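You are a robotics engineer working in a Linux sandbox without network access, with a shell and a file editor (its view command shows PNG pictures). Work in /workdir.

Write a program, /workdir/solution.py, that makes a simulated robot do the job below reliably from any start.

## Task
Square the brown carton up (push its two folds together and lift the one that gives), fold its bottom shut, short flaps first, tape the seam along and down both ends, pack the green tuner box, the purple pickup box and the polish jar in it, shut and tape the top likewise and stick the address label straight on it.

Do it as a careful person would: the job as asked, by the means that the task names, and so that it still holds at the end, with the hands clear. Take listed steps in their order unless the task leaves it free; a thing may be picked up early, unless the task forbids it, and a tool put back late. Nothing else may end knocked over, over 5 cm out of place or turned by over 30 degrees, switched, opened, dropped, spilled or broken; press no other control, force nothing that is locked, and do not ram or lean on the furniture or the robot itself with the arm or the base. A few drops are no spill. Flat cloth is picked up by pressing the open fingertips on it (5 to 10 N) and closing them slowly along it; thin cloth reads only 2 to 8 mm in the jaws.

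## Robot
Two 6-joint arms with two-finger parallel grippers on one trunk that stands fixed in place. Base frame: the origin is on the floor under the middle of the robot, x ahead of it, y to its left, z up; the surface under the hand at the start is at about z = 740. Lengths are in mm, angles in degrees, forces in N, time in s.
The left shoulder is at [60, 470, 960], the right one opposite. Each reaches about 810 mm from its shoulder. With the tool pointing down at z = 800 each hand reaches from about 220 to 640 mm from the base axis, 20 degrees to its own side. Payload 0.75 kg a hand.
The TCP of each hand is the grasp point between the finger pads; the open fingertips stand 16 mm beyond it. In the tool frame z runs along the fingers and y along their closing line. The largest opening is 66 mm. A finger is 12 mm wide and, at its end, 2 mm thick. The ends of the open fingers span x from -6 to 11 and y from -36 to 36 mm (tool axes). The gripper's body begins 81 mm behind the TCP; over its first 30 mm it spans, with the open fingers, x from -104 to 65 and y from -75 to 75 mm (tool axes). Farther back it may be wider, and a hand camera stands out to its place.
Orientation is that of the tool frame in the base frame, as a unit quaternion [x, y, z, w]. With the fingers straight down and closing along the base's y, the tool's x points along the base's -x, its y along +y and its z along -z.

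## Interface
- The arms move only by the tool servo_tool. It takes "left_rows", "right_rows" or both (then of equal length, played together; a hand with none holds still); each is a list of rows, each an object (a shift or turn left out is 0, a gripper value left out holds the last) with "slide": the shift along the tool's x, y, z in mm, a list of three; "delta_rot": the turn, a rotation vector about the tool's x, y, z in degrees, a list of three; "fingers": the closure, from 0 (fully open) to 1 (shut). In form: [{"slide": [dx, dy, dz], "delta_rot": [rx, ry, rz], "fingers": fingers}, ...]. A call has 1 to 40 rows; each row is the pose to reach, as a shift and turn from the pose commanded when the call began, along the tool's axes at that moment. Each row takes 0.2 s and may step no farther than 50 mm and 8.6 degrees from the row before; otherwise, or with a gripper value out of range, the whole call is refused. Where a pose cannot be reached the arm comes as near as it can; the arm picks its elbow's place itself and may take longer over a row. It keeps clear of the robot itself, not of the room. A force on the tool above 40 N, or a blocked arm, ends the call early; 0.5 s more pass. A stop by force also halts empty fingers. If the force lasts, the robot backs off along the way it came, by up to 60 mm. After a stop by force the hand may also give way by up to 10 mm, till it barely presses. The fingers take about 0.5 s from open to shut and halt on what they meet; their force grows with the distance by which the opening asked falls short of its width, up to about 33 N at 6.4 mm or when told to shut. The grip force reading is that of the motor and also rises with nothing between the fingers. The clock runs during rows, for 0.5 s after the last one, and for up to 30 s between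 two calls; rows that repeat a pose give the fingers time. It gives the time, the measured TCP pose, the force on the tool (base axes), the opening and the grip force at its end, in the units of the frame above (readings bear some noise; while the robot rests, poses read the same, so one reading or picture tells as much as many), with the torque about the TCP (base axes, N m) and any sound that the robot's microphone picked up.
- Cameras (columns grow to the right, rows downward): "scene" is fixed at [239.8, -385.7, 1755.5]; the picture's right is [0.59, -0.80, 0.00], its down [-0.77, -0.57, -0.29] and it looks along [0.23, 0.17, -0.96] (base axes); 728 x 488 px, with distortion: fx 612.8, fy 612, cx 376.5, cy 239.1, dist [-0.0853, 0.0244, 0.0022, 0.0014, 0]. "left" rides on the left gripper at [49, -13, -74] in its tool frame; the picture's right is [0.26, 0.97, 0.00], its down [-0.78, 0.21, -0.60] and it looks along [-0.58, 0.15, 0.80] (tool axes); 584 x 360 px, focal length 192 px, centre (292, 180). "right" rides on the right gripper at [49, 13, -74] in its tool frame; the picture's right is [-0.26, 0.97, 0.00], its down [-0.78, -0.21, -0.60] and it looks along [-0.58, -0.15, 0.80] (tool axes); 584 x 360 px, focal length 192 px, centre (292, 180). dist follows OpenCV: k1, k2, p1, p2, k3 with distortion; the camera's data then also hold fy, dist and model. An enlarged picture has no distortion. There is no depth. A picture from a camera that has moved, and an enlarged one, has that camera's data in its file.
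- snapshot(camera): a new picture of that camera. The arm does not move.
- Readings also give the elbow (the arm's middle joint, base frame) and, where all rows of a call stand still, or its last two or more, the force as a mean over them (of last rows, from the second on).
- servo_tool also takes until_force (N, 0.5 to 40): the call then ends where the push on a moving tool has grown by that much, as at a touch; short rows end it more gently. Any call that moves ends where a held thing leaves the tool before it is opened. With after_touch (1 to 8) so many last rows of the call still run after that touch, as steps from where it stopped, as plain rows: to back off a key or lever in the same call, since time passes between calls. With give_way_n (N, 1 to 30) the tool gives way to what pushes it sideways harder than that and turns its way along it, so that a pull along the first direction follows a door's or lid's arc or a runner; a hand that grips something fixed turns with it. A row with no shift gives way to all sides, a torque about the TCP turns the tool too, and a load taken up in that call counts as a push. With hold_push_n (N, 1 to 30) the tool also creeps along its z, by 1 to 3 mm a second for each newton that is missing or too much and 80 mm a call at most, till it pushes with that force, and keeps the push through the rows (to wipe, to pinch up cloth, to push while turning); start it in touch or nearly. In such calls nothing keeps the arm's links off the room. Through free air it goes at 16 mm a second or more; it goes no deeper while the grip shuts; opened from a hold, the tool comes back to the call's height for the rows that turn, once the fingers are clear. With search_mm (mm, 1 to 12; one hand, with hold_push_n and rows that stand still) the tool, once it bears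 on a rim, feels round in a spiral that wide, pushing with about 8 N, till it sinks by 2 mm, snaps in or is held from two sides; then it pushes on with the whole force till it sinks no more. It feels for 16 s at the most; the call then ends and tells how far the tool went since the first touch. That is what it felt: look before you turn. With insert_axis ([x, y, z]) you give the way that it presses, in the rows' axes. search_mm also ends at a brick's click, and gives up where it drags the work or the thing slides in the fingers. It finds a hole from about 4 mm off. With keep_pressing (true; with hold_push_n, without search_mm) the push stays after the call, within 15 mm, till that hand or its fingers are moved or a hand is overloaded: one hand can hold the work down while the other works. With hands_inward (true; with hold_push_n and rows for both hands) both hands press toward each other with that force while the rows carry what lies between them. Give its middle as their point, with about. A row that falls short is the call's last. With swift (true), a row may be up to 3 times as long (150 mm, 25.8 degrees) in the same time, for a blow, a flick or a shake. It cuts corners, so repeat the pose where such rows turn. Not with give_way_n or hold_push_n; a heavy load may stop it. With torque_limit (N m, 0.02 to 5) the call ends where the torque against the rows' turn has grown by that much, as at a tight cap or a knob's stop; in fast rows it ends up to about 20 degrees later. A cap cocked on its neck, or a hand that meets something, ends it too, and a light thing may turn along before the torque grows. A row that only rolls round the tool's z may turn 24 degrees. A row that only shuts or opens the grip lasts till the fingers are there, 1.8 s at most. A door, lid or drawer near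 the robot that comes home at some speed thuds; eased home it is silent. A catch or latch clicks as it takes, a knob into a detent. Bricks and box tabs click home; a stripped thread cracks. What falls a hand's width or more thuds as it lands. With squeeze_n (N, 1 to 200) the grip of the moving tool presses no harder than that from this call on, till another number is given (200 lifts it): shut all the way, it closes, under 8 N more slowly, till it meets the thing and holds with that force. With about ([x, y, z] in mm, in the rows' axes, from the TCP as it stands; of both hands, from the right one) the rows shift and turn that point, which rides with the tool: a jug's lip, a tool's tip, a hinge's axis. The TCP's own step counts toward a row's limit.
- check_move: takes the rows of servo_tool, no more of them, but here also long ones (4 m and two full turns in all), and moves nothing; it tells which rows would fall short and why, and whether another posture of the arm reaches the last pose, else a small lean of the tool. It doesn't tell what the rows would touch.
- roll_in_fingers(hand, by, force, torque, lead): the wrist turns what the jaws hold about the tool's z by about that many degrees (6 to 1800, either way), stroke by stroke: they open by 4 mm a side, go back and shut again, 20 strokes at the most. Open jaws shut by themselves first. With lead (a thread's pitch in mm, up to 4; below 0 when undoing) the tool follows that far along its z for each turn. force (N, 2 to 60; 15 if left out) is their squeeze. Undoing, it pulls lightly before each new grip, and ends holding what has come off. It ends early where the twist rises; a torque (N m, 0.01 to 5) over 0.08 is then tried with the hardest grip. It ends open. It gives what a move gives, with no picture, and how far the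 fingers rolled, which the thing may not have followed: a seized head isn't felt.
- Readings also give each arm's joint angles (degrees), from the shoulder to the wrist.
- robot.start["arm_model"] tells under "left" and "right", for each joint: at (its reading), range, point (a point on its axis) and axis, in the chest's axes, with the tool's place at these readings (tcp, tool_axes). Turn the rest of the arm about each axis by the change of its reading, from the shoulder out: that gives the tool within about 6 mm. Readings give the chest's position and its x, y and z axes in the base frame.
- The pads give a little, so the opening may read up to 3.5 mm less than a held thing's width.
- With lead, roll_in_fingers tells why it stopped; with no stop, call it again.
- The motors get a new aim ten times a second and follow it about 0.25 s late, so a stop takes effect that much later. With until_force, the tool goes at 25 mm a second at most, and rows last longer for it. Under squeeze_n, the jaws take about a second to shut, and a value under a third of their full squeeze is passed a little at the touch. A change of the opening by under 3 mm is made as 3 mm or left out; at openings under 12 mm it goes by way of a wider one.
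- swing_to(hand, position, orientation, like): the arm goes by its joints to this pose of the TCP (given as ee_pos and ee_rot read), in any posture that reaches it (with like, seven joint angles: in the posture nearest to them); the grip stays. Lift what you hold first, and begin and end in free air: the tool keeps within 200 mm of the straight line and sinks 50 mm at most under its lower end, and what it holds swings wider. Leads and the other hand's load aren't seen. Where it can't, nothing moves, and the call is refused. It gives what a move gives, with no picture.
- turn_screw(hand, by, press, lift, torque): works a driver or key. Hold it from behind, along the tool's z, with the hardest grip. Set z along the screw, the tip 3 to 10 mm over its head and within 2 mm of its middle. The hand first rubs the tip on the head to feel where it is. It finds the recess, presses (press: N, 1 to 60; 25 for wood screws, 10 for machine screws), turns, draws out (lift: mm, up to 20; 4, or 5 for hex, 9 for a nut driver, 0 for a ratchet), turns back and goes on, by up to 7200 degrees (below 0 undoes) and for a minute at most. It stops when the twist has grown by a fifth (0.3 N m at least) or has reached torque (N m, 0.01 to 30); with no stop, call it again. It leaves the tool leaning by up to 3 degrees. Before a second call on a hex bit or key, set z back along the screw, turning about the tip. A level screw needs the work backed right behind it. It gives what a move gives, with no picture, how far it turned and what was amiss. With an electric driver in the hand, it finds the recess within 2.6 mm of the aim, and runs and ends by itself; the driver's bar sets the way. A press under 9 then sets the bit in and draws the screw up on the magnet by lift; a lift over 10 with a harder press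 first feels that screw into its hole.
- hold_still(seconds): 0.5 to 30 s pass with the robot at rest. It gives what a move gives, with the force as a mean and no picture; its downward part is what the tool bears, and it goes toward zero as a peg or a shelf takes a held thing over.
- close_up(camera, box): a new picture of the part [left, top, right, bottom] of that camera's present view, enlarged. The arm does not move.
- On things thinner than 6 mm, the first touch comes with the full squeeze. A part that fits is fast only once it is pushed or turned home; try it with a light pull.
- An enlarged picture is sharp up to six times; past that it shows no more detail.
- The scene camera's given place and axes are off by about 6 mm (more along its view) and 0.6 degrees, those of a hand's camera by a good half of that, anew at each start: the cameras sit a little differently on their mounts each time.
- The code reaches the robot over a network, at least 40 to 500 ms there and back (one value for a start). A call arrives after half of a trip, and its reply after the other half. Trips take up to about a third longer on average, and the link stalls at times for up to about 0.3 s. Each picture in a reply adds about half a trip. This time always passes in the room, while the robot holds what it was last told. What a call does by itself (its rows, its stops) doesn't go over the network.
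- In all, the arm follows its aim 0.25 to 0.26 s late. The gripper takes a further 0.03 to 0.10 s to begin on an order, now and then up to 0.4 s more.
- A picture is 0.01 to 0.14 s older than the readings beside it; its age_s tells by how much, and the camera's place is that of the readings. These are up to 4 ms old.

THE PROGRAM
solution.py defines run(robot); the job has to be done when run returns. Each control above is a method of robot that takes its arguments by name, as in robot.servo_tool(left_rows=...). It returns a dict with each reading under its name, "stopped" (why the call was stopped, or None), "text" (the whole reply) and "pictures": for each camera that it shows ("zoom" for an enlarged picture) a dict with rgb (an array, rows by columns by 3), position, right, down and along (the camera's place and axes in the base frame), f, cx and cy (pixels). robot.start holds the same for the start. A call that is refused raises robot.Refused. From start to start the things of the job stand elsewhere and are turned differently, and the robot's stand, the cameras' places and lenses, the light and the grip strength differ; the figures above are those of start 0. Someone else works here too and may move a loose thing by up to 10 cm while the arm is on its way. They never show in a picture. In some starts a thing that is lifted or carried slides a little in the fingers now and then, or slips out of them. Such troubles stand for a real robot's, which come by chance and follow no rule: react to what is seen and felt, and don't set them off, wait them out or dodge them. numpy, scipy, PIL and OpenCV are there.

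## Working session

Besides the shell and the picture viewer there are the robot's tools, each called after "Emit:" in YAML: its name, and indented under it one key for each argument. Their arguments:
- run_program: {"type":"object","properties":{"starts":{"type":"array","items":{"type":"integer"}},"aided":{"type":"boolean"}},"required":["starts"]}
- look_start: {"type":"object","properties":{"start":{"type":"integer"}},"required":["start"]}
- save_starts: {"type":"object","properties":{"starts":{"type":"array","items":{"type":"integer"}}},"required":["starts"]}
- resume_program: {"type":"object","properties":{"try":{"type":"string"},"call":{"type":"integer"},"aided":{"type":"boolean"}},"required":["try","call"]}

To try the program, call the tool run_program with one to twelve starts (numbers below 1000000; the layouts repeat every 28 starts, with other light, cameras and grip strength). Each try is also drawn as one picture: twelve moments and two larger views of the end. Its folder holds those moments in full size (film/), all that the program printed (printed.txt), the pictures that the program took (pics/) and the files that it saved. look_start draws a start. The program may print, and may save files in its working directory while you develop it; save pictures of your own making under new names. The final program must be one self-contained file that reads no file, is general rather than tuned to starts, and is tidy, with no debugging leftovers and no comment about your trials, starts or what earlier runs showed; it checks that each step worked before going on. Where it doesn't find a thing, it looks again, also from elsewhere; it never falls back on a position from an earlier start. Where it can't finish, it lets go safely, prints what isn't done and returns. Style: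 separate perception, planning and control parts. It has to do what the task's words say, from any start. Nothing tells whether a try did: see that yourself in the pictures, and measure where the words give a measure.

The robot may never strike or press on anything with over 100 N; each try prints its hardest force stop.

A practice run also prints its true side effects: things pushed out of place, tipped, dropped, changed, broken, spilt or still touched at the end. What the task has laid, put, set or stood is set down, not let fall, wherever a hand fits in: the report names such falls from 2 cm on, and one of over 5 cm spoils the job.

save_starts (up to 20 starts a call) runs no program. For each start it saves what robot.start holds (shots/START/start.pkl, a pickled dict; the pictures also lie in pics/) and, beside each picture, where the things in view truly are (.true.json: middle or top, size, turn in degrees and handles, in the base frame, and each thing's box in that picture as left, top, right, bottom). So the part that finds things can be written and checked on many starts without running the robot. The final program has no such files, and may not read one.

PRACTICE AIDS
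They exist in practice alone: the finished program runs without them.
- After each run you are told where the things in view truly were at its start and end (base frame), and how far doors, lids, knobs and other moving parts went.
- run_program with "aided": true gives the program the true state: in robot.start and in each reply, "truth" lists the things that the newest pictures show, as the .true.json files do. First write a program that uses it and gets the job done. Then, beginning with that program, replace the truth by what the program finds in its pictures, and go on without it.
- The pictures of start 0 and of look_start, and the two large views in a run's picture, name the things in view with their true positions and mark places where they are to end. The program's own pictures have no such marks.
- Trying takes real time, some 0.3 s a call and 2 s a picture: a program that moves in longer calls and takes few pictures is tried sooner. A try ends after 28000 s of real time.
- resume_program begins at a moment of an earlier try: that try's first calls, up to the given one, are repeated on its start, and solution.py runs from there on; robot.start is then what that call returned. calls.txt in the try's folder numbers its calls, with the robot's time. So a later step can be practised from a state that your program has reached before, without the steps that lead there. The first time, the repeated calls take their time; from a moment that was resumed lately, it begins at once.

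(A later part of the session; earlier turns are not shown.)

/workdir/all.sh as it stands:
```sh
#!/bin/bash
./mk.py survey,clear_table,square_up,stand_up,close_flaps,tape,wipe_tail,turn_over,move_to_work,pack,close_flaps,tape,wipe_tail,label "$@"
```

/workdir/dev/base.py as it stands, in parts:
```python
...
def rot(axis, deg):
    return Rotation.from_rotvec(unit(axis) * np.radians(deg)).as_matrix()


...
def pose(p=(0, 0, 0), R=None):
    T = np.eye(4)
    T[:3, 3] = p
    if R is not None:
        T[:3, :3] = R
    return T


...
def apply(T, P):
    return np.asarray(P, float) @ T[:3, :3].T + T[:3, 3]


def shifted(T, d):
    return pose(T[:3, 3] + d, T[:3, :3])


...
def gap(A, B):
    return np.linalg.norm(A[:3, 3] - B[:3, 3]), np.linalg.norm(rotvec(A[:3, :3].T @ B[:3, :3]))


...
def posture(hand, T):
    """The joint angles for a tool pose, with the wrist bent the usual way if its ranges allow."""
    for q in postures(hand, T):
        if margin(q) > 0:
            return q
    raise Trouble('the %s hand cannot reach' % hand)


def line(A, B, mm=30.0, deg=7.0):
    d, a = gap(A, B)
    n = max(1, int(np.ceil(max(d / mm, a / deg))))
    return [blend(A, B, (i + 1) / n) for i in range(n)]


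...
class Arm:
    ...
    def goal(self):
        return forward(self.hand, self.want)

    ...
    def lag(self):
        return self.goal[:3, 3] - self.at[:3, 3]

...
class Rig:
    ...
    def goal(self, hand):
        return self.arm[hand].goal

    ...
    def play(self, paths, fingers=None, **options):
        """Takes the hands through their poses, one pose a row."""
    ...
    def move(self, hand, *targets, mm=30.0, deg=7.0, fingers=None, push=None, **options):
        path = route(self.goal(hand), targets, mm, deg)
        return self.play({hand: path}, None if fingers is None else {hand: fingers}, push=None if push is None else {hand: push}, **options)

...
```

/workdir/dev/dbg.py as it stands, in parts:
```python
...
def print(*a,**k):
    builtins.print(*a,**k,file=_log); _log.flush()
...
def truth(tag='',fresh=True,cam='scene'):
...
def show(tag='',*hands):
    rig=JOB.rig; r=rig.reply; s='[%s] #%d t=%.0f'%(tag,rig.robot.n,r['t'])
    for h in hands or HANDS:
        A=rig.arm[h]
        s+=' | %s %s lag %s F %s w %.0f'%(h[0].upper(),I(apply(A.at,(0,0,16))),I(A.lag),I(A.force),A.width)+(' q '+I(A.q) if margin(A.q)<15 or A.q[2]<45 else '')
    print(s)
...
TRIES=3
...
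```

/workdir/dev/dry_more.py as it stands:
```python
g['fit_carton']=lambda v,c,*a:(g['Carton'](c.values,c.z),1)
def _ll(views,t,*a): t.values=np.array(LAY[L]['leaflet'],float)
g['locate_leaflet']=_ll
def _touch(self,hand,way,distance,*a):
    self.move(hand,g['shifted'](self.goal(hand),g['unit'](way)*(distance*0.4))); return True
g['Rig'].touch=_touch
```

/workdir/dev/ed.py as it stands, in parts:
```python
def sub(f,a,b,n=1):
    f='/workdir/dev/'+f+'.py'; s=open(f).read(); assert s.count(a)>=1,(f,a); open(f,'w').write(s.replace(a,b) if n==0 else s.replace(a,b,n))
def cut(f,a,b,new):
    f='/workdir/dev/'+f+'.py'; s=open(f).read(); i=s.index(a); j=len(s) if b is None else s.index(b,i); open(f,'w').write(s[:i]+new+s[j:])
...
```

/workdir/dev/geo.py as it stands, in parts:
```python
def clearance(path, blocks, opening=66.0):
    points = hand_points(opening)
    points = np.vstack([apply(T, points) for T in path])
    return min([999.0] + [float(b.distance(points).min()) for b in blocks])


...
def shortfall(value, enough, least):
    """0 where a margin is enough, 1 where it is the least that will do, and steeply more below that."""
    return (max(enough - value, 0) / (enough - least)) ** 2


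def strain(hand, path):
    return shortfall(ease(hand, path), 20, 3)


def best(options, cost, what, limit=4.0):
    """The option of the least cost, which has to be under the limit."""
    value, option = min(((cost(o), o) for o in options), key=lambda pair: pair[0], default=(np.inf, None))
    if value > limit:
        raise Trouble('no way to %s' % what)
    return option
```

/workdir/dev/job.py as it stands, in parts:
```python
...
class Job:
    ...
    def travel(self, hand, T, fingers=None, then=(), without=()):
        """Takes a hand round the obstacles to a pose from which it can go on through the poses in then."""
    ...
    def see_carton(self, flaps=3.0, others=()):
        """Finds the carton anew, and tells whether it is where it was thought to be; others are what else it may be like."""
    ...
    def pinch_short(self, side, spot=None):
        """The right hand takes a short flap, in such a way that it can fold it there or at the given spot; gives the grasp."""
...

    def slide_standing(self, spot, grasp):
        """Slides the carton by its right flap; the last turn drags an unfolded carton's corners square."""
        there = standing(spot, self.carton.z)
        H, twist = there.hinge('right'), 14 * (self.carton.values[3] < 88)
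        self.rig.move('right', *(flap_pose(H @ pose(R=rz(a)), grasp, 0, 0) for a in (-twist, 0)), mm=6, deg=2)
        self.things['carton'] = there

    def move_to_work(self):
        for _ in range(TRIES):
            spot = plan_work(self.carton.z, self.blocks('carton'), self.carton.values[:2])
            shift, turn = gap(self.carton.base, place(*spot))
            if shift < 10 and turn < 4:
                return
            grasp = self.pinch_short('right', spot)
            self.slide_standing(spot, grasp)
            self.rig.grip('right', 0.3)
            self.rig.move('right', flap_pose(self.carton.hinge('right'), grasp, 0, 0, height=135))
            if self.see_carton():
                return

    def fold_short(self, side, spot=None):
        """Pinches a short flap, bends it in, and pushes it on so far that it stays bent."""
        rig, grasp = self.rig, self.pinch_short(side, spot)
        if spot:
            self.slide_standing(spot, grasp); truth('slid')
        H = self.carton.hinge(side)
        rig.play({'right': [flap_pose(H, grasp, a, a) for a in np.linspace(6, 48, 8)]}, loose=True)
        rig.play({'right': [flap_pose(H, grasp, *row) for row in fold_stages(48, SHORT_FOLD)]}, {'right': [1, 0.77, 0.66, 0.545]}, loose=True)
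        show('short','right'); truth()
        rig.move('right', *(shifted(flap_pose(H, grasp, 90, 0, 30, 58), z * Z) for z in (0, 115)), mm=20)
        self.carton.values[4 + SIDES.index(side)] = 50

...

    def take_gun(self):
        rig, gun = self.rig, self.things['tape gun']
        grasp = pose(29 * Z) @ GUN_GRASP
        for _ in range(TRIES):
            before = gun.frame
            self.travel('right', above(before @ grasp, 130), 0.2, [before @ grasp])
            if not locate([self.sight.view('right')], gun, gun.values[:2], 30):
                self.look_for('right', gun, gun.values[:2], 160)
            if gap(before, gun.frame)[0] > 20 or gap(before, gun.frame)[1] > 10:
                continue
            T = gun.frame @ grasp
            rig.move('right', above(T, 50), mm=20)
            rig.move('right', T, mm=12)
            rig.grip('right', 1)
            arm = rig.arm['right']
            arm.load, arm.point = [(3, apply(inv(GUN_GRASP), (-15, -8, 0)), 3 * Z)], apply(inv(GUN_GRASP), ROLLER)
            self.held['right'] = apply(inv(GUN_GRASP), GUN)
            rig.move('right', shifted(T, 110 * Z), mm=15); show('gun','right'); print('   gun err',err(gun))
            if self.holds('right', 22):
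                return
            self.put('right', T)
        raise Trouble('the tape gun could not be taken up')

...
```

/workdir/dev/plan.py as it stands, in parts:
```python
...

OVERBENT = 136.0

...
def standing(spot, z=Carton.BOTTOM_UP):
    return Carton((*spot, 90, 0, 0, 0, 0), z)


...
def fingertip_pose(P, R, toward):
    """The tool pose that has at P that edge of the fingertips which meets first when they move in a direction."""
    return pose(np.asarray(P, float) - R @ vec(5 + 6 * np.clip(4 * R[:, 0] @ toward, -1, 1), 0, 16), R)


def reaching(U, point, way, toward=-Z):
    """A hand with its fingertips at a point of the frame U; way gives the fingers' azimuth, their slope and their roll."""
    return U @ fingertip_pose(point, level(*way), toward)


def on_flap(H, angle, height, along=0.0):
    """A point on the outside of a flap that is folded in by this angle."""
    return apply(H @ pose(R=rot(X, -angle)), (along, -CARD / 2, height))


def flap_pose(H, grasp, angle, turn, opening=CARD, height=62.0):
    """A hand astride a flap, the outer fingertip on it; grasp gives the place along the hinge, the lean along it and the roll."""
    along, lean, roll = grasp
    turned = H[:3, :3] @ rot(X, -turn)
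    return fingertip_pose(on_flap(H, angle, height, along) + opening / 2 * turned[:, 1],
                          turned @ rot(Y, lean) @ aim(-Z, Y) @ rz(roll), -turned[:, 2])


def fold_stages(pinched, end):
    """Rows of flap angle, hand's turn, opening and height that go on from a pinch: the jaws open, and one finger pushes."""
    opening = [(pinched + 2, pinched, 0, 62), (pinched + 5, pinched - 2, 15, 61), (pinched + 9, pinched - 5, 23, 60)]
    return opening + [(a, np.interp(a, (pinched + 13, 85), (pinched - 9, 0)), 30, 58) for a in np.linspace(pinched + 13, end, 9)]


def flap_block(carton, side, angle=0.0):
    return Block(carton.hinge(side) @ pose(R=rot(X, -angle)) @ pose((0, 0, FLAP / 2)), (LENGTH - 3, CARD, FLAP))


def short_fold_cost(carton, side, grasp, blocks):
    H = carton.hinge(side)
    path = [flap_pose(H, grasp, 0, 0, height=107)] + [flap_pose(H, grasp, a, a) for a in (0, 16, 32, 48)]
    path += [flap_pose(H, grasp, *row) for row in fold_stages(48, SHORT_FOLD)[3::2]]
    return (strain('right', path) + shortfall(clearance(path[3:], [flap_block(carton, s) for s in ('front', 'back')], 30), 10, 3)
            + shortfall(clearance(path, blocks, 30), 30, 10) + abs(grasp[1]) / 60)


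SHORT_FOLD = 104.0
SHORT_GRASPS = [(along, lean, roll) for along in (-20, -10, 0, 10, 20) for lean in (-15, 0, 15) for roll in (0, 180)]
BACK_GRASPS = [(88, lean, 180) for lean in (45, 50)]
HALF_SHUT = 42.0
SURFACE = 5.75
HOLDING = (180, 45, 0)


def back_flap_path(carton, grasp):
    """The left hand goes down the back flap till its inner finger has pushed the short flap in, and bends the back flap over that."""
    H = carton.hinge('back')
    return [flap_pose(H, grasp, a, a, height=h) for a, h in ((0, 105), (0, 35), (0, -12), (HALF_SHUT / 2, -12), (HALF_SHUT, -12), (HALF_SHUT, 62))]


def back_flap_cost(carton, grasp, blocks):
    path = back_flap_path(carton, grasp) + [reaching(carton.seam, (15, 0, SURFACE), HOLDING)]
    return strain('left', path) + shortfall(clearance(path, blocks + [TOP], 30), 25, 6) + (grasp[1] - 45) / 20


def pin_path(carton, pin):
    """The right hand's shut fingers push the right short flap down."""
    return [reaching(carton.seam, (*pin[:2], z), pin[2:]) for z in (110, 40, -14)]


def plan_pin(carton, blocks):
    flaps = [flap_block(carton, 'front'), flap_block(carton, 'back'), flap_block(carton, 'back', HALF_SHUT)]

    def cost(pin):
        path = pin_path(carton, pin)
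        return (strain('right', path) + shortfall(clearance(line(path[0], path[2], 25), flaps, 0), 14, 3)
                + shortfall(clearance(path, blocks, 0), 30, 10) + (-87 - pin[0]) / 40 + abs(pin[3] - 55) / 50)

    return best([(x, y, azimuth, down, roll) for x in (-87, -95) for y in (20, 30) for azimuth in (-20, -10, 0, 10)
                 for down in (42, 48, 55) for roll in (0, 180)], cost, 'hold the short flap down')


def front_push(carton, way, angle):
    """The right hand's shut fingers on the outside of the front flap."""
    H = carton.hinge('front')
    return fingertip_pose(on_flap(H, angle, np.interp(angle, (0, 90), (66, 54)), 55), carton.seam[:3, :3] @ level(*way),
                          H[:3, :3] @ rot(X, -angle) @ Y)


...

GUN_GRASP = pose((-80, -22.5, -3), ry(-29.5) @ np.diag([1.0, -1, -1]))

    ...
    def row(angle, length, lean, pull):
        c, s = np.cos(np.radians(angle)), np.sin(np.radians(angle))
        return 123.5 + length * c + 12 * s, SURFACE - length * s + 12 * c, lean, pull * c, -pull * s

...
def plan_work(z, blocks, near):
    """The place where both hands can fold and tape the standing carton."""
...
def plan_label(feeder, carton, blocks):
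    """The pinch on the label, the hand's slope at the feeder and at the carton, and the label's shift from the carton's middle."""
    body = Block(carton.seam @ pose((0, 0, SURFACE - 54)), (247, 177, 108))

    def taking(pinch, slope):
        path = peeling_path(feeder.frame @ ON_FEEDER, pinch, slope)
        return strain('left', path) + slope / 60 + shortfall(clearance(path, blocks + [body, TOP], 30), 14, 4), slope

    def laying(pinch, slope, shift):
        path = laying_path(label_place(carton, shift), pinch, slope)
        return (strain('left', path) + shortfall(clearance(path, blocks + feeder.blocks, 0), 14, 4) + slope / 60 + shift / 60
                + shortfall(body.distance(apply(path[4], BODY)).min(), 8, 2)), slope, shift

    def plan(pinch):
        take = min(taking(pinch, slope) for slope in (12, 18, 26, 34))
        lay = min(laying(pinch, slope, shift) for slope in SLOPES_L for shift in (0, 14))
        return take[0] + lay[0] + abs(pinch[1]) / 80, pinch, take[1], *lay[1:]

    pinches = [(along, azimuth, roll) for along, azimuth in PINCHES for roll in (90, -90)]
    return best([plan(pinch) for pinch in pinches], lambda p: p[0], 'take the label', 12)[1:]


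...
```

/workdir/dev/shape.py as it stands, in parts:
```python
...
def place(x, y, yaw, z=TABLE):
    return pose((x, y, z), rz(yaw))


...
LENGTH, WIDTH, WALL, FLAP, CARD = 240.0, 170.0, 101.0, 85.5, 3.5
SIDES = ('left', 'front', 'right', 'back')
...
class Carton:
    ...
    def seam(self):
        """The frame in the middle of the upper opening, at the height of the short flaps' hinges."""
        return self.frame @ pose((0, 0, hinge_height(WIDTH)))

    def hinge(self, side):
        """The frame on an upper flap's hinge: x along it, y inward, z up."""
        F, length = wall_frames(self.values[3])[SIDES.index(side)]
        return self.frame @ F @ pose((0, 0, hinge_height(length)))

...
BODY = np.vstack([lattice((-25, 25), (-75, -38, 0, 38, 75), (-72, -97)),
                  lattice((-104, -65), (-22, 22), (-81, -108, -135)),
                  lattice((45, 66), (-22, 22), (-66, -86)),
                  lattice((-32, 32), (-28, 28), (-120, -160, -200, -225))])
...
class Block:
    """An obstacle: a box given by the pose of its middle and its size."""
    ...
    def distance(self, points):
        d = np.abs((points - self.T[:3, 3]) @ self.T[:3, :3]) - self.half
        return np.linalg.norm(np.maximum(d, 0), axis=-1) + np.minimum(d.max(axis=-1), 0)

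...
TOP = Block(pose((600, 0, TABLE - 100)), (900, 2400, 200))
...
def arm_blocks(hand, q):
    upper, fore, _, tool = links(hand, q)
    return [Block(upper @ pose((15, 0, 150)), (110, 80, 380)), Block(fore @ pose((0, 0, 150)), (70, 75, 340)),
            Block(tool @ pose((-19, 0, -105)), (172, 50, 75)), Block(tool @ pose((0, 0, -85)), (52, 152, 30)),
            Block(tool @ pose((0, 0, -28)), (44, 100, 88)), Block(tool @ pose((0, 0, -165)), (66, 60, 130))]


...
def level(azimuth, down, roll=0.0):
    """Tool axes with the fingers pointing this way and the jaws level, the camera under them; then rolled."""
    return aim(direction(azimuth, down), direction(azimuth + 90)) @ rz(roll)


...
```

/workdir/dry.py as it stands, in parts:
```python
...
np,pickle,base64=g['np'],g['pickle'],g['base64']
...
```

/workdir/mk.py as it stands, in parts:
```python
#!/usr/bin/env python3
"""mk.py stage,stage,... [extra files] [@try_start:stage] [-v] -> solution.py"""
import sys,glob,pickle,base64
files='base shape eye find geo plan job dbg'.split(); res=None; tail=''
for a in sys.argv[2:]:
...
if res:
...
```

```bash
cd /workdir; cat dev/ed.py; cp -r dev dev_ctx9; cat > tmp/ed1.py <<'E'
exec(open('/workdir/dev/ed.py').read())
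sub('plan','OVERBENT = 136.0','OVERBENT = 150.0')
cut('plan','def fold_stages','def short_fold_cost','''def fold_stages(pinched, end):
    """Rows of flap angle, hand's turn, opening and height that go on from a pinch: the jaws open, and one finger pushes."""
    first = [(pinched + 2, pinched, 0, 62), (pinched + 4, pinched - 2, 15, 61), (pinched + 6, pinched - 5, 25, 60)]
    return first + [(a, np.interp(a, (pinched + 9, 88), (pinched - 9, 0)), np.interp(a - pinched, (9, 22), (35, 56)), 58)
                    for a in np.linspace(pinched + 9, end, 10)]


def flap_block(carton, side, angle=0.0, depth=80.0):
    """A long flap, with the room on its outer side to this depth."""
    return Block(carton.hinge(side) @ pose(R=rot(X, -angle)) @ pose((0, (CARD - depth) / 2, FLAP / 2)), (LENGTH - 3, depth, FLAP))


''')
sub('plan',"[flap_block(carton, s) for s in ('front', 'back')], 30), 10, 3)","[flap_block(carton, s) for s in ('front', 'back')], 56), 10, 3)")
cut('plan','BACK_GRASPS =','GUN_GRASP =','''BACK_GRASPS = [(88, lean, 180) for lean in (45, 50)]
PINCH_FOLD = 56.0
SURFACE = 5.75
HOLD_AT, FRONT_AT = 40.0, -10.0


def body_block(carton):
    return Block(carton.seam @ pose((0, 0, SURFACE - 54)), (247, 177, 108))


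def lever_pose(H, grasp, turn):
    """A hand astride the foot of a long flap, its inner fingertip on the short flap."""
    return flap_pose(H @ pose((0, 14, -9)), grasp, 0, turn, -16, 0)


def holding_pose(H, grasp, angle=90.0):
    """The left hand's fingertips on either side of the seam."""
    return flap_pose(H, (HOLD_AT, *grasp[1:]), angle, 0, 40, 67)


def back_flap_path(carton, grasp):
    """The outline of the left hand's way as it folds the back flap."""
    H = carton.hinge('back')
    return ([flap_pose(H, grasp, 0, 0, height=105), lever_pose(H, grasp, 0), lever_pose(H, grasp, 24)]
            + [flap_pose(H, grasp, a, a, height=h) for a, h in ((PINCH_FOLD, 3), (20, 62), (PINCH_FOLD, 62))]
            + [flap_pose(H, grasp, 90, 0, 0, 56), holding_pose(H, grasp)])


def back_flap_cost(carton, grasp, blocks):
    path = back_flap_path(carton, grasp)
    body = np.vstack([apply(T, BODY) for T in path[:-1]])
    return (strain('left', path) + shortfall(clearance(path, blocks + [TOP], 30), 25, 6) + (grasp[1] - 45) / 20
            + shortfall(min(b.distance(body).min() for b in (body_block(carton), flap_block(carton, 'front'))), 12, 2))


def pin_path(carton, pin):
    """The right hand's shut fingers push the right short flap down."""
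    return [reaching(carton.seam, (*pin[:2], z), pin[2:]) for z in (110, 40, -5)]


def plan_pin(carton, blocks):
    flaps = [flap_block(carton, 'front')] + [flap_block(carton, 'back', a) for a in (0, 45, 90)]

    def cost(pin):
        path = pin_path(carton, pin)
        return (strain('right', path) + shortfall(clearance(line(path[0], path[2], 25), flaps, 0), 16, 3)
                + shortfall(clearance(path, blocks + [TOP], 0), 30, 10) + (-83 - pin[0]) / 40 + abs(pin[3] - 45) / 50)

    return best([(x, y, azimuth, down, roll) for x in (-83, -90) for y in (30, 40) for azimuth in (-20, -10, 0, 10)
                 for down in (30, 36, 42) for roll in (0, 180)], cost, 'hold the short flap down', 8)


def front_push(carton, way, angle, at=None):
    """The right hand's shut fingers on the outside of the front flap; they slide toward its hinge as it folds."""
    H = carton.hinge('front')
    at = FRONT_AT if at is None else at
    return fingertip_pose(on_flap(H, angle, np.interp(angle, (0, 90), (72, 54)), -at), carton.seam[:3, :3] @ level(*way),
                          H[:3, :3] @ rot(X, -angle) @ Y)


def plan_front_push(carton, grasp, blocks):
    left = [b for T in back_flap_path(carton, grasp)[-2:] for b in arm_blocks('left', posture('left', T))[2:]]

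    def cost(way):
        path = [front_push(carton, way, a) for a in (-20, 0, 30, 60, 90)]
        return (strain('right', [shifted(path[0], 60 * Z)] + path) + shortfall(clearance(path, left + blocks, 0), 25, 8)
                + shortfall(flap_block(carton, 'front', depth=CARD).distance(apply(path[1], BODY)).min(), 12, 3)
                + abs(way[0] + 60) / 100 + abs(way[1] - 60) / 50)

    return best([(azimuth, down, roll) for azimuth in (-90, -75, -60, -45) for down in (45, 52, 60) for roll in (0, 180)], cost, 'fold the front flap', 8)


''')
sub('plan',"    body = Block(carton.seam @ pose((0, 0, SURFACE - 54)), (247, 177, 108))\n","    body = body_block(carton)\n")
cut('job','    def slide_standing','    def move_to_work','''    def slide_standing(self, spot, grasp):
        """Slides the carton by its right flap."""
        there = standing(spot, self.carton.z)
        self.rig.move('right', flap_pose(there.hinge('right'), grasp, 0, 0), mm=6, deg=2)
        self.things['carton'] = there

''')
cut('job','    def fold_short','    def take_gun','''    def turn_flap(self, hand, H, grasp, rows, **options):
        """Takes a hand on a flap through rows of flap angle, hand's turn, opening and height; with no opening it pinches."""
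        return self.rig.play({hand: [flap_pose(H, grasp, *row) for row in rows]},
                             {hand: [1.0 if row[2] <= CARD else 1 - row[2] / 66 for row in rows]}, loose=True, **options)

    def fold_short(self, side, spot=None):
        """Pinches a short flap, bends it in, and pushes it on so far that it stays bent."""
        rig, grasp = self.rig, self.pinch_short(side, spot)
        if spot:
            self.slide_standing(spot, grasp); truth('slid')
        H = self.carton.hinge(side)
        self.turn_flap('right', H, grasp, [(a, a, CARD, 62) for a in np.linspace(6, 48, 8)] + fold_stages(48, SHORT_FOLD))
        show('short','right'); truth()
        rig.move('right', *(shifted(flap_pose(H, grasp, 90, 0, 56, 58), z * Z) for z in (0, 115)), mm=20)
        self.carton.values[4 + SIDES.index(side)] = 50

    def press_down(self, hand, T, force, most):
        """Takes a hand down to a pose against the flaps' spring, pushing as hard as it takes."""
        rig, arm = self.rig, self.rig.arm[hand]
        rig.move(hand, T, mm=7, push=-force * Z, loose=True)
        for _ in range(2):
            if arm.lag[2] < -2.5 and force < most:
                force = min(force - 1.5 * arm.lag[2], most)
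                rig.move(hand, T, push=-force * Z, loose=True)
        show('press %.0f'%force,hand)

    def fold_back(self, grasp):
        """The left hand pushes the left short flap down, bends the back flap over it, takes that higher up and presses it flat."""
        rig, H = self.rig, self.carton.hinge('back')
        rig.move('left', *(flap_pose(H, grasp, 0, 0, height=h) for h in (105, 45)), mm=15)
        self.turn_flap('left', H, grasp, [(0, 0, 16, 42)] * 2)
        self.press_down('left', lever_pose(H, grasp, 0), 11, 20); truth('low')
        rig.play({'left': [lever_pose(H, grasp, a) for a in (6, 12, 18, 24)]}, loose=True); show('24','left'); truth()
        self.turn_flap('left', H, grasp, [(a, a, CARD, 3) for a in (24, 24, *np.linspace(24, PINCH_FOLD, 7))], push={'left': -6 * Z}); show('56','left'); truth()
        self.turn_flap('left', H, grasp, [(a, a, CARD, 3) for a in np.linspace(PINCH_FOLD, 22, 6)] + [(20, 20, 18, 3)] * 2, push={'left': 0 * Z})
        self.turn_flap('left', H, grasp, [(18, 20, 18, h) for h in np.linspace(10, 62, 7)]); show('slid up','left'); truth()
        self.turn_flap('left', H, grasp, [(a, a, CARD, 62) for a in (22, 22, *np.linspace(22, PINCH_FOLD, 7))]); show('56 high','left'); truth()
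        self.turn_flap('left', H, grasp, fold_stages(PINCH_FOLD, 88), push={'left': -9 * Z}); show('88','left'); truth()
        self.turn_flap('left', H, grasp, [(88, -7, opening, 57) for opening in (56, 46, 36, 26, 16)] + [(88, -3, 0, 56), (88, 0, 0, 56)])
        self.press_down('left', flap_pose(H, grasp, 90, 0, 0, 56), 18, 22); truth('back')

    def fold_front(self, way):
        rig, carton = self.rig, self.carton
        self.travel('right', shifted(front_push(carton, way, -22), 45 * Z), then=[front_push(carton, way, a) for a in (-22, 90)])
        rig.move('right', front_push(carton, way, -22), mm=15)
        angles = np.arange(-16, 91, 5.3)
        forces = [np.interp(a, (0, 30, 60, 90), (0, 2, 6, 12)) * -Z + np.interp(a, (-5, 10, 70, 90), (0, 1.5, 2, 0)) * carton.hinge('front')[:3, 1] for a in angles]
        rig.play({'right': [front_push(carton, way, a) for a in angles]}, push={'right': forces})
        self.press_down('right', front_push(carton, way, 90), 15, 20); truth('front')

    def fold_long(self):
        """Shuts the long flaps over the short ones; the left hand stays on the seam."""
        rig, blocks = self.rig, self.blocks('carton')
        for _ in range(TRIES):
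            grasp = best(BACK_GRASPS, lambda g: back_flap_cost(self.carton, g, blocks), 'fold the back flap', 12)
            pin = plan_pin(self.carton, blocks)
            for hand, path, fingers in (('right', pin_path(self.carton, pin), 1), ('left', back_flap_path(self.carton, grasp), 0.3)):
                self.travel(hand, shifted(path[0], 25 * Z), fingers, path)
            if self.see_carton():
                break
        carton = self.carton
        H, way = carton.hinge('back'), plan_front_push(carton, grasp, blocks)
        print('plan',grasp,pin,way)
        rig.move('right', *pin_path(carton, pin)[:2], mm=15)
        self.press_down('right', pin_path(carton, pin)[2], 11, 20)
        self.fold_back(grasp)
        rig.move('right', *pin_path(carton, pin)[1::-1], mm=20, push=0 * Z)
        carton.values[4:] = 90, 0, 90, 90
        self.fold_front(way)
        rig.move('left', flap_pose(H, grasp, 60, 0, 0, 58), mm=10, push=-2 * Z)
        rig.move('left', holding_pose(H, grasp, 58), mm=10, fingers=0.4, loose=True)
        rig.play({'left': [holding_pose(H, grasp, a) for a in (66, 74, 82, 88)]}, push={'left': -9 * Z}, loose=True)
        self.press_down('left', holding_pose(H, grasp), 19, 19)
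        rig.move('right', shifted(rig.goal('right'), 70 * Z), push=0 * Z, mm=20); show('hold','left')
        carton.values[4:] = 90

    def close_flaps(self):
        spot = plan_work(self.carton.z, self.blocks('carton'), self.carton.values[:2])
        shift, turn = gap(self.carton.base, place(*spot))
        self.fold_short('right', spot if shift > 15 or turn > 5 else None)
        self.fold_short('left')
        self.fold_long()

''')
E
python3 tmp/ed1.py; ./all.sh; cat dry.py | head -60
```

```text
def sub(f,a,b,n=1):
    f='/workdir/dev/'+f+'.py'; s=open(f).read(); assert s.count(a)>=1,(f,a); open(f,'w').write(s.replace(a,b) if n==0 else s.replace(a,b,n))
def cut(f,a,b,new):
    f='/workdir/dev/'+f+'.py'; s=open(f).read(); i=s.index(a); j=len(s) if b is None else s.index(b,i); open(f,'w').write(s[:i]+new+s[j:])
def add(f,new):
    open('/workdir/dev/'+f+'.py','a').write(new)
#!/usr/bin/env python3
"""dry.py [layouts]: kinematic run with an obliging world"""
import os,sys,json,glob,time; os.chdir('/workdir/tmp')
g={'__name__':'sol'}; exec(open('/workdir/solution.py').read(),g)
np,pickle,base64=g['np'],g['pickle'],g['base64']
LAY=pickle.load(open('/workdir/tmp/layouts.pkl','rb'))
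D=pickle.load(open('/workdir/shots/4/start.pkl','rb'))
class Mock:
    def __init__(s):
        s.t=0; s.pics=D['pictures']
        if g['RESUME']:
            st=pickle.loads(base64.b64decode(g['RESUME'])); s.sent={h:st['arms'][h]['sent'] for h in g['HANDS']}; s.q={h:st['arms'][h]['read'] for h in g['HANDS']}
        else:
            s.q={h:np.delete(np.array(D[h+'_joint angles']),2) for h in g['HANDS']}; s.sent={h:g['forward'](h,s.q[h]) for h in g['HANDS']}
        s.start=s.reply()
    def reply(s):
        r={'t':s.t,'stopped':None,'text':'','pictures':dict(s.pics,zoom=s.pics['scene'])}
        for h in g['HANDS']: r.update({h+'_joint angles':np.insert(s.q[h],2,0),h+'_force':[0,0,0],h+'_torque':[0,0,0],h+'_grip_width':22.0,h+'_ee_pos':g['forward'](h,s.q[h])[:3,3]})
        return r
    def servo_tool(s,**k):
        s.t+=0.2*max(len(k.get(h+'_rows',[])) for h in g['HANDS'])+0.8; return s.reply()
    def snapshot(s,**k): return {k:v for k,v in s.reply().items() if k in('pictures','text','stopped')}
    close_up=snapshot
    def swing_to(s,**k): return s.reply()
    def hold_still(s,**k): return s.reply()
_drive=g['Rig'].drive
def drive(self,*a,**k):
    r=_drive(self,*a,**k)
    for h,A in self.arm.items(): A.read=A.want-A.offset; self.robot._r.q[h]=A.read
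    return r
g['Rig'].drive=drive
_swing=g['Rig'].swing
def swing(self,h,q):
    self.robot._r.q[h]=q-self.arm[h].offset; r=_swing(self,h,q); self.arm[h].read=q-self.arm[h].offset; return r
g['Rig'].swing=swing
class Blind:
    def __getattr__(s,k): return lambda *a,**kw: None
def locate(views,thing,*a):
    if thing.values is None: thing.values=np.array(LAY[L][thing.name],float)
    return True
g.update(locate=locate,search=lambda v,t,*a:(np.array(LAY[L][t.name],float),1),zoom=lambda *a,**k:None)
g['Sight'].view=lambda s,*a,**k:Blind(); g['Sight'].calibrate=lambda *a:1; g['Job'].holds=lambda *a:True
if os.path.exists('/workdir/dev/dry_more.py'): exec(open('/workdir/dev/dry_more.py').read())
bad=0
for L in (range(28) if sys.argv[1:]==['all'] else [int(a) for a in sys.argv[1:]] or [4]):
    m=Mock(); t=time.time(); g['_log'].seek(0); g['_log'].truncate()
    try: g['run'](m); print('dry ok',L,'t=%.0f cpu %.0f'%(m.t,time.time()-t),*[l.strip() for l in open('log.txt') if l.startswith('plan')])
    except Exception as e:
        import traceback; bad=1
        print(L,[l for l in open('log.txt') if l.startswith('FAILED')][-1:] if type(e).__name__=='Trouble' else ''.join(traceback.format_exc().splitlines(True)[-8:])[-600:],*[l.strip() for l in open('log.txt') if l.startswith('plan')])
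sys.exit(bad)
```

```bash
cd /workdir; cat > tmp/ed1.py <<'E'
exec(open('/workdir/dev/ed.py').read())
sub('job',"""        self.turn_flap('left', H, grasp, [(88, -7, opening, 57) for opening in (56, 46, 36, 26, 16)] + [(88, -3, 0, 56), (88, 0, 0, 56)])
        self.press_down('left', flap_pose(H, grasp, 90, 0, 0, 56), 18, 22); truth('back')""","""        self.press_down('left', flap_pose(H, grasp, 90, -9, 56, 57), 12, 16)
        self.turn_flap('left', H, grasp, [(90, -9, opening, 57) for opening in (46, 36, 26, 16)] + [(90, -4, 0, 56), (90, 0, 0, 56)])
        self.press_down('left', flap_pose(H, grasp, 90, 0, 0, 56), 18, 22); truth('back')""")
E
python3 tmp/ed1.py; ./mk.py survey,clear_table,square_up,stand_up,close_flaps; time ./dry.py all 2>&1 | sed 's/plan //g' | cut -c1-230
```

```text
dry ok 0 t=351 cpu 17 flat [ 415. -140.] 10 (-90, 0) 0 0.2 (360, -230, 40) (1, 50, 28, 0) work (440, -160, 44) 0.9 (88, 50, 180) (-83, 30, -10, 30, 180) (-60, 60, 180)
dry ok 1 t=339 cpu 17 flat [ 415. -220.] 10 (-90, 0) 0 0.1 (360, -230, 40) (1, 50, 28, 0) work (440, -160, 44) 0.9 (88, 50, 180) (-83, 30, -10, 30, 180) (-60, 60, 180)
dry ok 2 t=358 cpu 17 flat [ 395. -160.] 20 (-105, 0) 0 0.7 (360, -230, 40) (1, 50, 28, 0) work (440, -160, 44) 0.9 (88, 50, 180) (-83, 30, -10, 30, 180) (-60, 60, 180)
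dry ok 3 t=338 cpu 18 flat [ 415. -200.] 20 (-105, 0) 0 0.6 (360, -230, 40) (1, 50, 28, 0) work (440, -160, 44) 0.9 (88, 50, 180) (-83, 30, -10, 30, 180) (-60, 60, 180)
dry ok 4 t=353 cpu 14 flat [ 415. -160.] 0 (-90, 0) 75 0.9 (360, -230, 40) (1, 50, 28, 0) work (440, -160, 44) 0.9 (88, 50, 180) (-83, 30, -10, 30, 180) (-60, 60, 180)
dry ok 5 t=343 cpu 14 flat [ 455. -120.] 0 (-90, 0) 0 0.0 (390, -170, 40) (1, 50, 5, 0) work (440, -160, 44) 0.8 (88, 50, 180) (-83, 30, -10, 30, 180) (-60, 60, 180)
dry ok 6 t=350 cpu 17 flat [ 455. -220.] 20 (-90, 0) 0 0.8 (360, -230, 40) (1, 50, 28, 0) work (440, -160, 44) 0.9 (88, 50, 180) (-83, 30, -10, 30, 180) (-60, 60, 180)
dry ok 7 t=340 cpu 15 flat [ 455. -120.] 10 (-90, 0) 0 0.0 (350, -230, 20) (-1, 50, 28, 0) work (440, -160, 44) 0.9 (88, 50, 180) (-83, 30, -10, 30, 180) (-60, 60, 180)
dry ok 8 t=340 cpu 17 flat [ 455. -120.] 10 (-90, 0) 0 0.0 (350, -230, 20) (-1, 50, 28, 0) work (440, -160, 44) 0.9 (88, 50, 180) (-83, 30, -10, 30, 180) (-60, 60, 180)
dry ok 9 t=356 cpu 16 flat [ 415. -180.] 0 (-75, 0) 100 2.1 (360, -230, 40) (1, 50, 28, 0) work (440, -160, 44) 0.9 (88, 50, 180) (-83, 30, -10, 30, 180) (-60, 60, 180)
dry ok 10 t=359 cpu 14 flat [ 455. -120.] 0 (-90, 0) 50 0.6 (390, -170, 40) (1, 50, 5, 0) work (440, -160, 44) 0.8 (88, 50, 180) (-83, 30, -10, 30, 180) (-60, 60, 180)
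dry ok 11 t=327 cpu 11 flat [445. -15.] 0 (-90, 180) 100 2.8 (350, -230, 20) (-1, 50, 28, 0) work (440, -160, 44) 0.9 (88, 50, 180) (-83, 30, -10, 30, 180) (-60, 60, 180)
dry ok 12 t=350 cpu 18 flat [ 375. -260.] 0 (-90, 180) 25 1.3 (360, -230, 40) (1, 50, 28, 0) work (440, -160, 44) 0.9 (88, 50, 180) (-83, 30, -10, 30, 180) (-60, 60, 180)
dry ok 13 t=348 cpu 13 flat [ 435. -120.] 10 (-90, 0) 50 0.5 (360, -230, 40) (1, 50, 28, 0) work (440, -160, 44) 0.9 (88, 50, 180) (-83, 30, -10, 30, 180) (-60, 60, 180)
dry ok 14 t=338 cpu 14 flat [ 415. -120.] 10 (-90, 0) 0 0.1 (360, -230, 40) (1, 50, 28, 0) work (440, -160, 44) 0.9 (88, 50, 180) (-83, 30, -10, 30, 180) (-60, 60, 180)
dry ok 15 t=349 cpu 17 flat [ 395. -240.] 10 (-90, 0) 0 0.3 (360, -230, 40) (1, 50, 28, 0) work (440, -160, 44) 0.9 (88, 50, 180) (-83, 30, -10, 30, 180) (-60, 60, 180)
dry ok 16 t=318 cpu 12 flat [357. -65.] 0 (-90, 0) 0 0.0 (350, -230, 20) (-1, 50, 28, 0) work (440, -160, 44) 0.9 (88, 50, 180) (-83, 30, -10, 30, 180) (-60, 60, 180)
dry ok 17 t=341 cpu 18 flat [ 435. -180.] 10 (-90, 0) 0 0.1 (360, -230, 40) (1, 50, 28, 0) work (440, -160, 44) 0.9 (88, 50, 180) (-83, 30, -10, 30, 180) (-60, 60, 180)
dry ok 18 t=357 cpu 13 flat [ 335. -260.] 0 (-90, 180) 50 4.8 (360, -230, 40) (1, 50, 28, 0) work (400, -220, 44) 1.8 (88, 50, 180) (-83, 40, 0, 42, 180) (-60, 60, 180)
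dry ok 19 t=343 cpu 12 flat [ 335. -220.] 10 (-90, 0) 100 2.5 (360, -230, 40) (1, 50, 28, 0) work (420, -180, 44) 1.1 (88, 50, 180) (-83, 40, 0, 42, 180) (-60, 60, 180)
dry ok 20 t=348 cpu 16 flat [ 415. -240.] 20 (-105, 180) 0 0.5 (360, -230, 40) (1, 50, 28, 0) work (440, -160, 44) 0.9 (88, 50, 180) (-83, 30, -10, 30, 180) (-60, 60, 180)
dry ok 21 t=350 cpu 18 flat [ 455. -180.] 10 (-90, 0) 0 0.1 (360, -230, 40) (1, 50, 28, 0) work (440, -160, 44) 0.9 (88, 50, 180) (-83, 30, -10, 30, 180) (-60, 60, 180)
dry ok 22 t=338 cpu 16 flat [ 455. -120.] 0 (-90, 0) 0 0.0 (390, -170, 40) (1, 50, 5, 0) work (440, -160, 44) 0.8 (88, 50, 180) (-83, 30, -10, 30, 180) (-60, 60, 180)
dry ok 23 t=341 cpu 16 flat [ 415. -180.] 0 (-90, 0) 75 1.3 (360, -230, 40) (1, 50, 28, 0) work (440, -160, 44) 0.9 (88, 50, 180) (-83, 30, -10, 30, 180) (-60, 60, 180)
dry ok 24 t=345 cpu 13 flat [ 455. -120.] 20 (-105, 0) 0 0.5 (360, -230, 40) (1, 50, 28, 0) work (440, -160, 44) 0.9 (88, 50, 180) (-83, 30, -10, 30, 180) (-60, 60, 180)
dry ok 25 t=353 cpu 15 flat [ 435. -160.] 0 (-90, 0) 75 1.2 (360, -230, 40) (1, 50, 28, 0) work (440, -160, 44) 0.9 (88, 50, 180) (-83, 30, -10, 30, 180) (-60, 60, 180)
dry ok 26 t=342 cpu 20 flat [ 435. -200.] 10 (-90, 0) 0 0.2 (360, -230, 40) (1, 50, 28, 0) work (440, -160, 44) 0.9 (88, 50, 180) (-83, 30, -10, 30, 180) (-60, 60, 180)
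dry ok 27 t=341 cpu 18 flat [ 435. -140.] 0 (-90, 0) 50 0.6 (360, -230, 40) (1, 50, 28, 0) work (440, -160, 44) 0.9 (88, 50, 180) (-83, 30, -10, 30, 180) (-60, 60, 180)
real	7m17.421s
user	7m17.342s
sys	0m0.116s
```

```bash
cd /workdir; ./all.sh; cat lg.sh
```

```text
#!/bin/bash
# lg.sh [run number] [width]: logs of the last run
n=${1:-$(ls /workdir/runs | tail -1 | cut -c1-3)}
for d in /workdir/runs/${n}_*; do echo "== $(basename $d)"; cut -c1-${2:-200} $d/log.txt; grep -v -E '^$|^FAILED' $d/printed.txt | tail -3 | cut -c1-200; done
```

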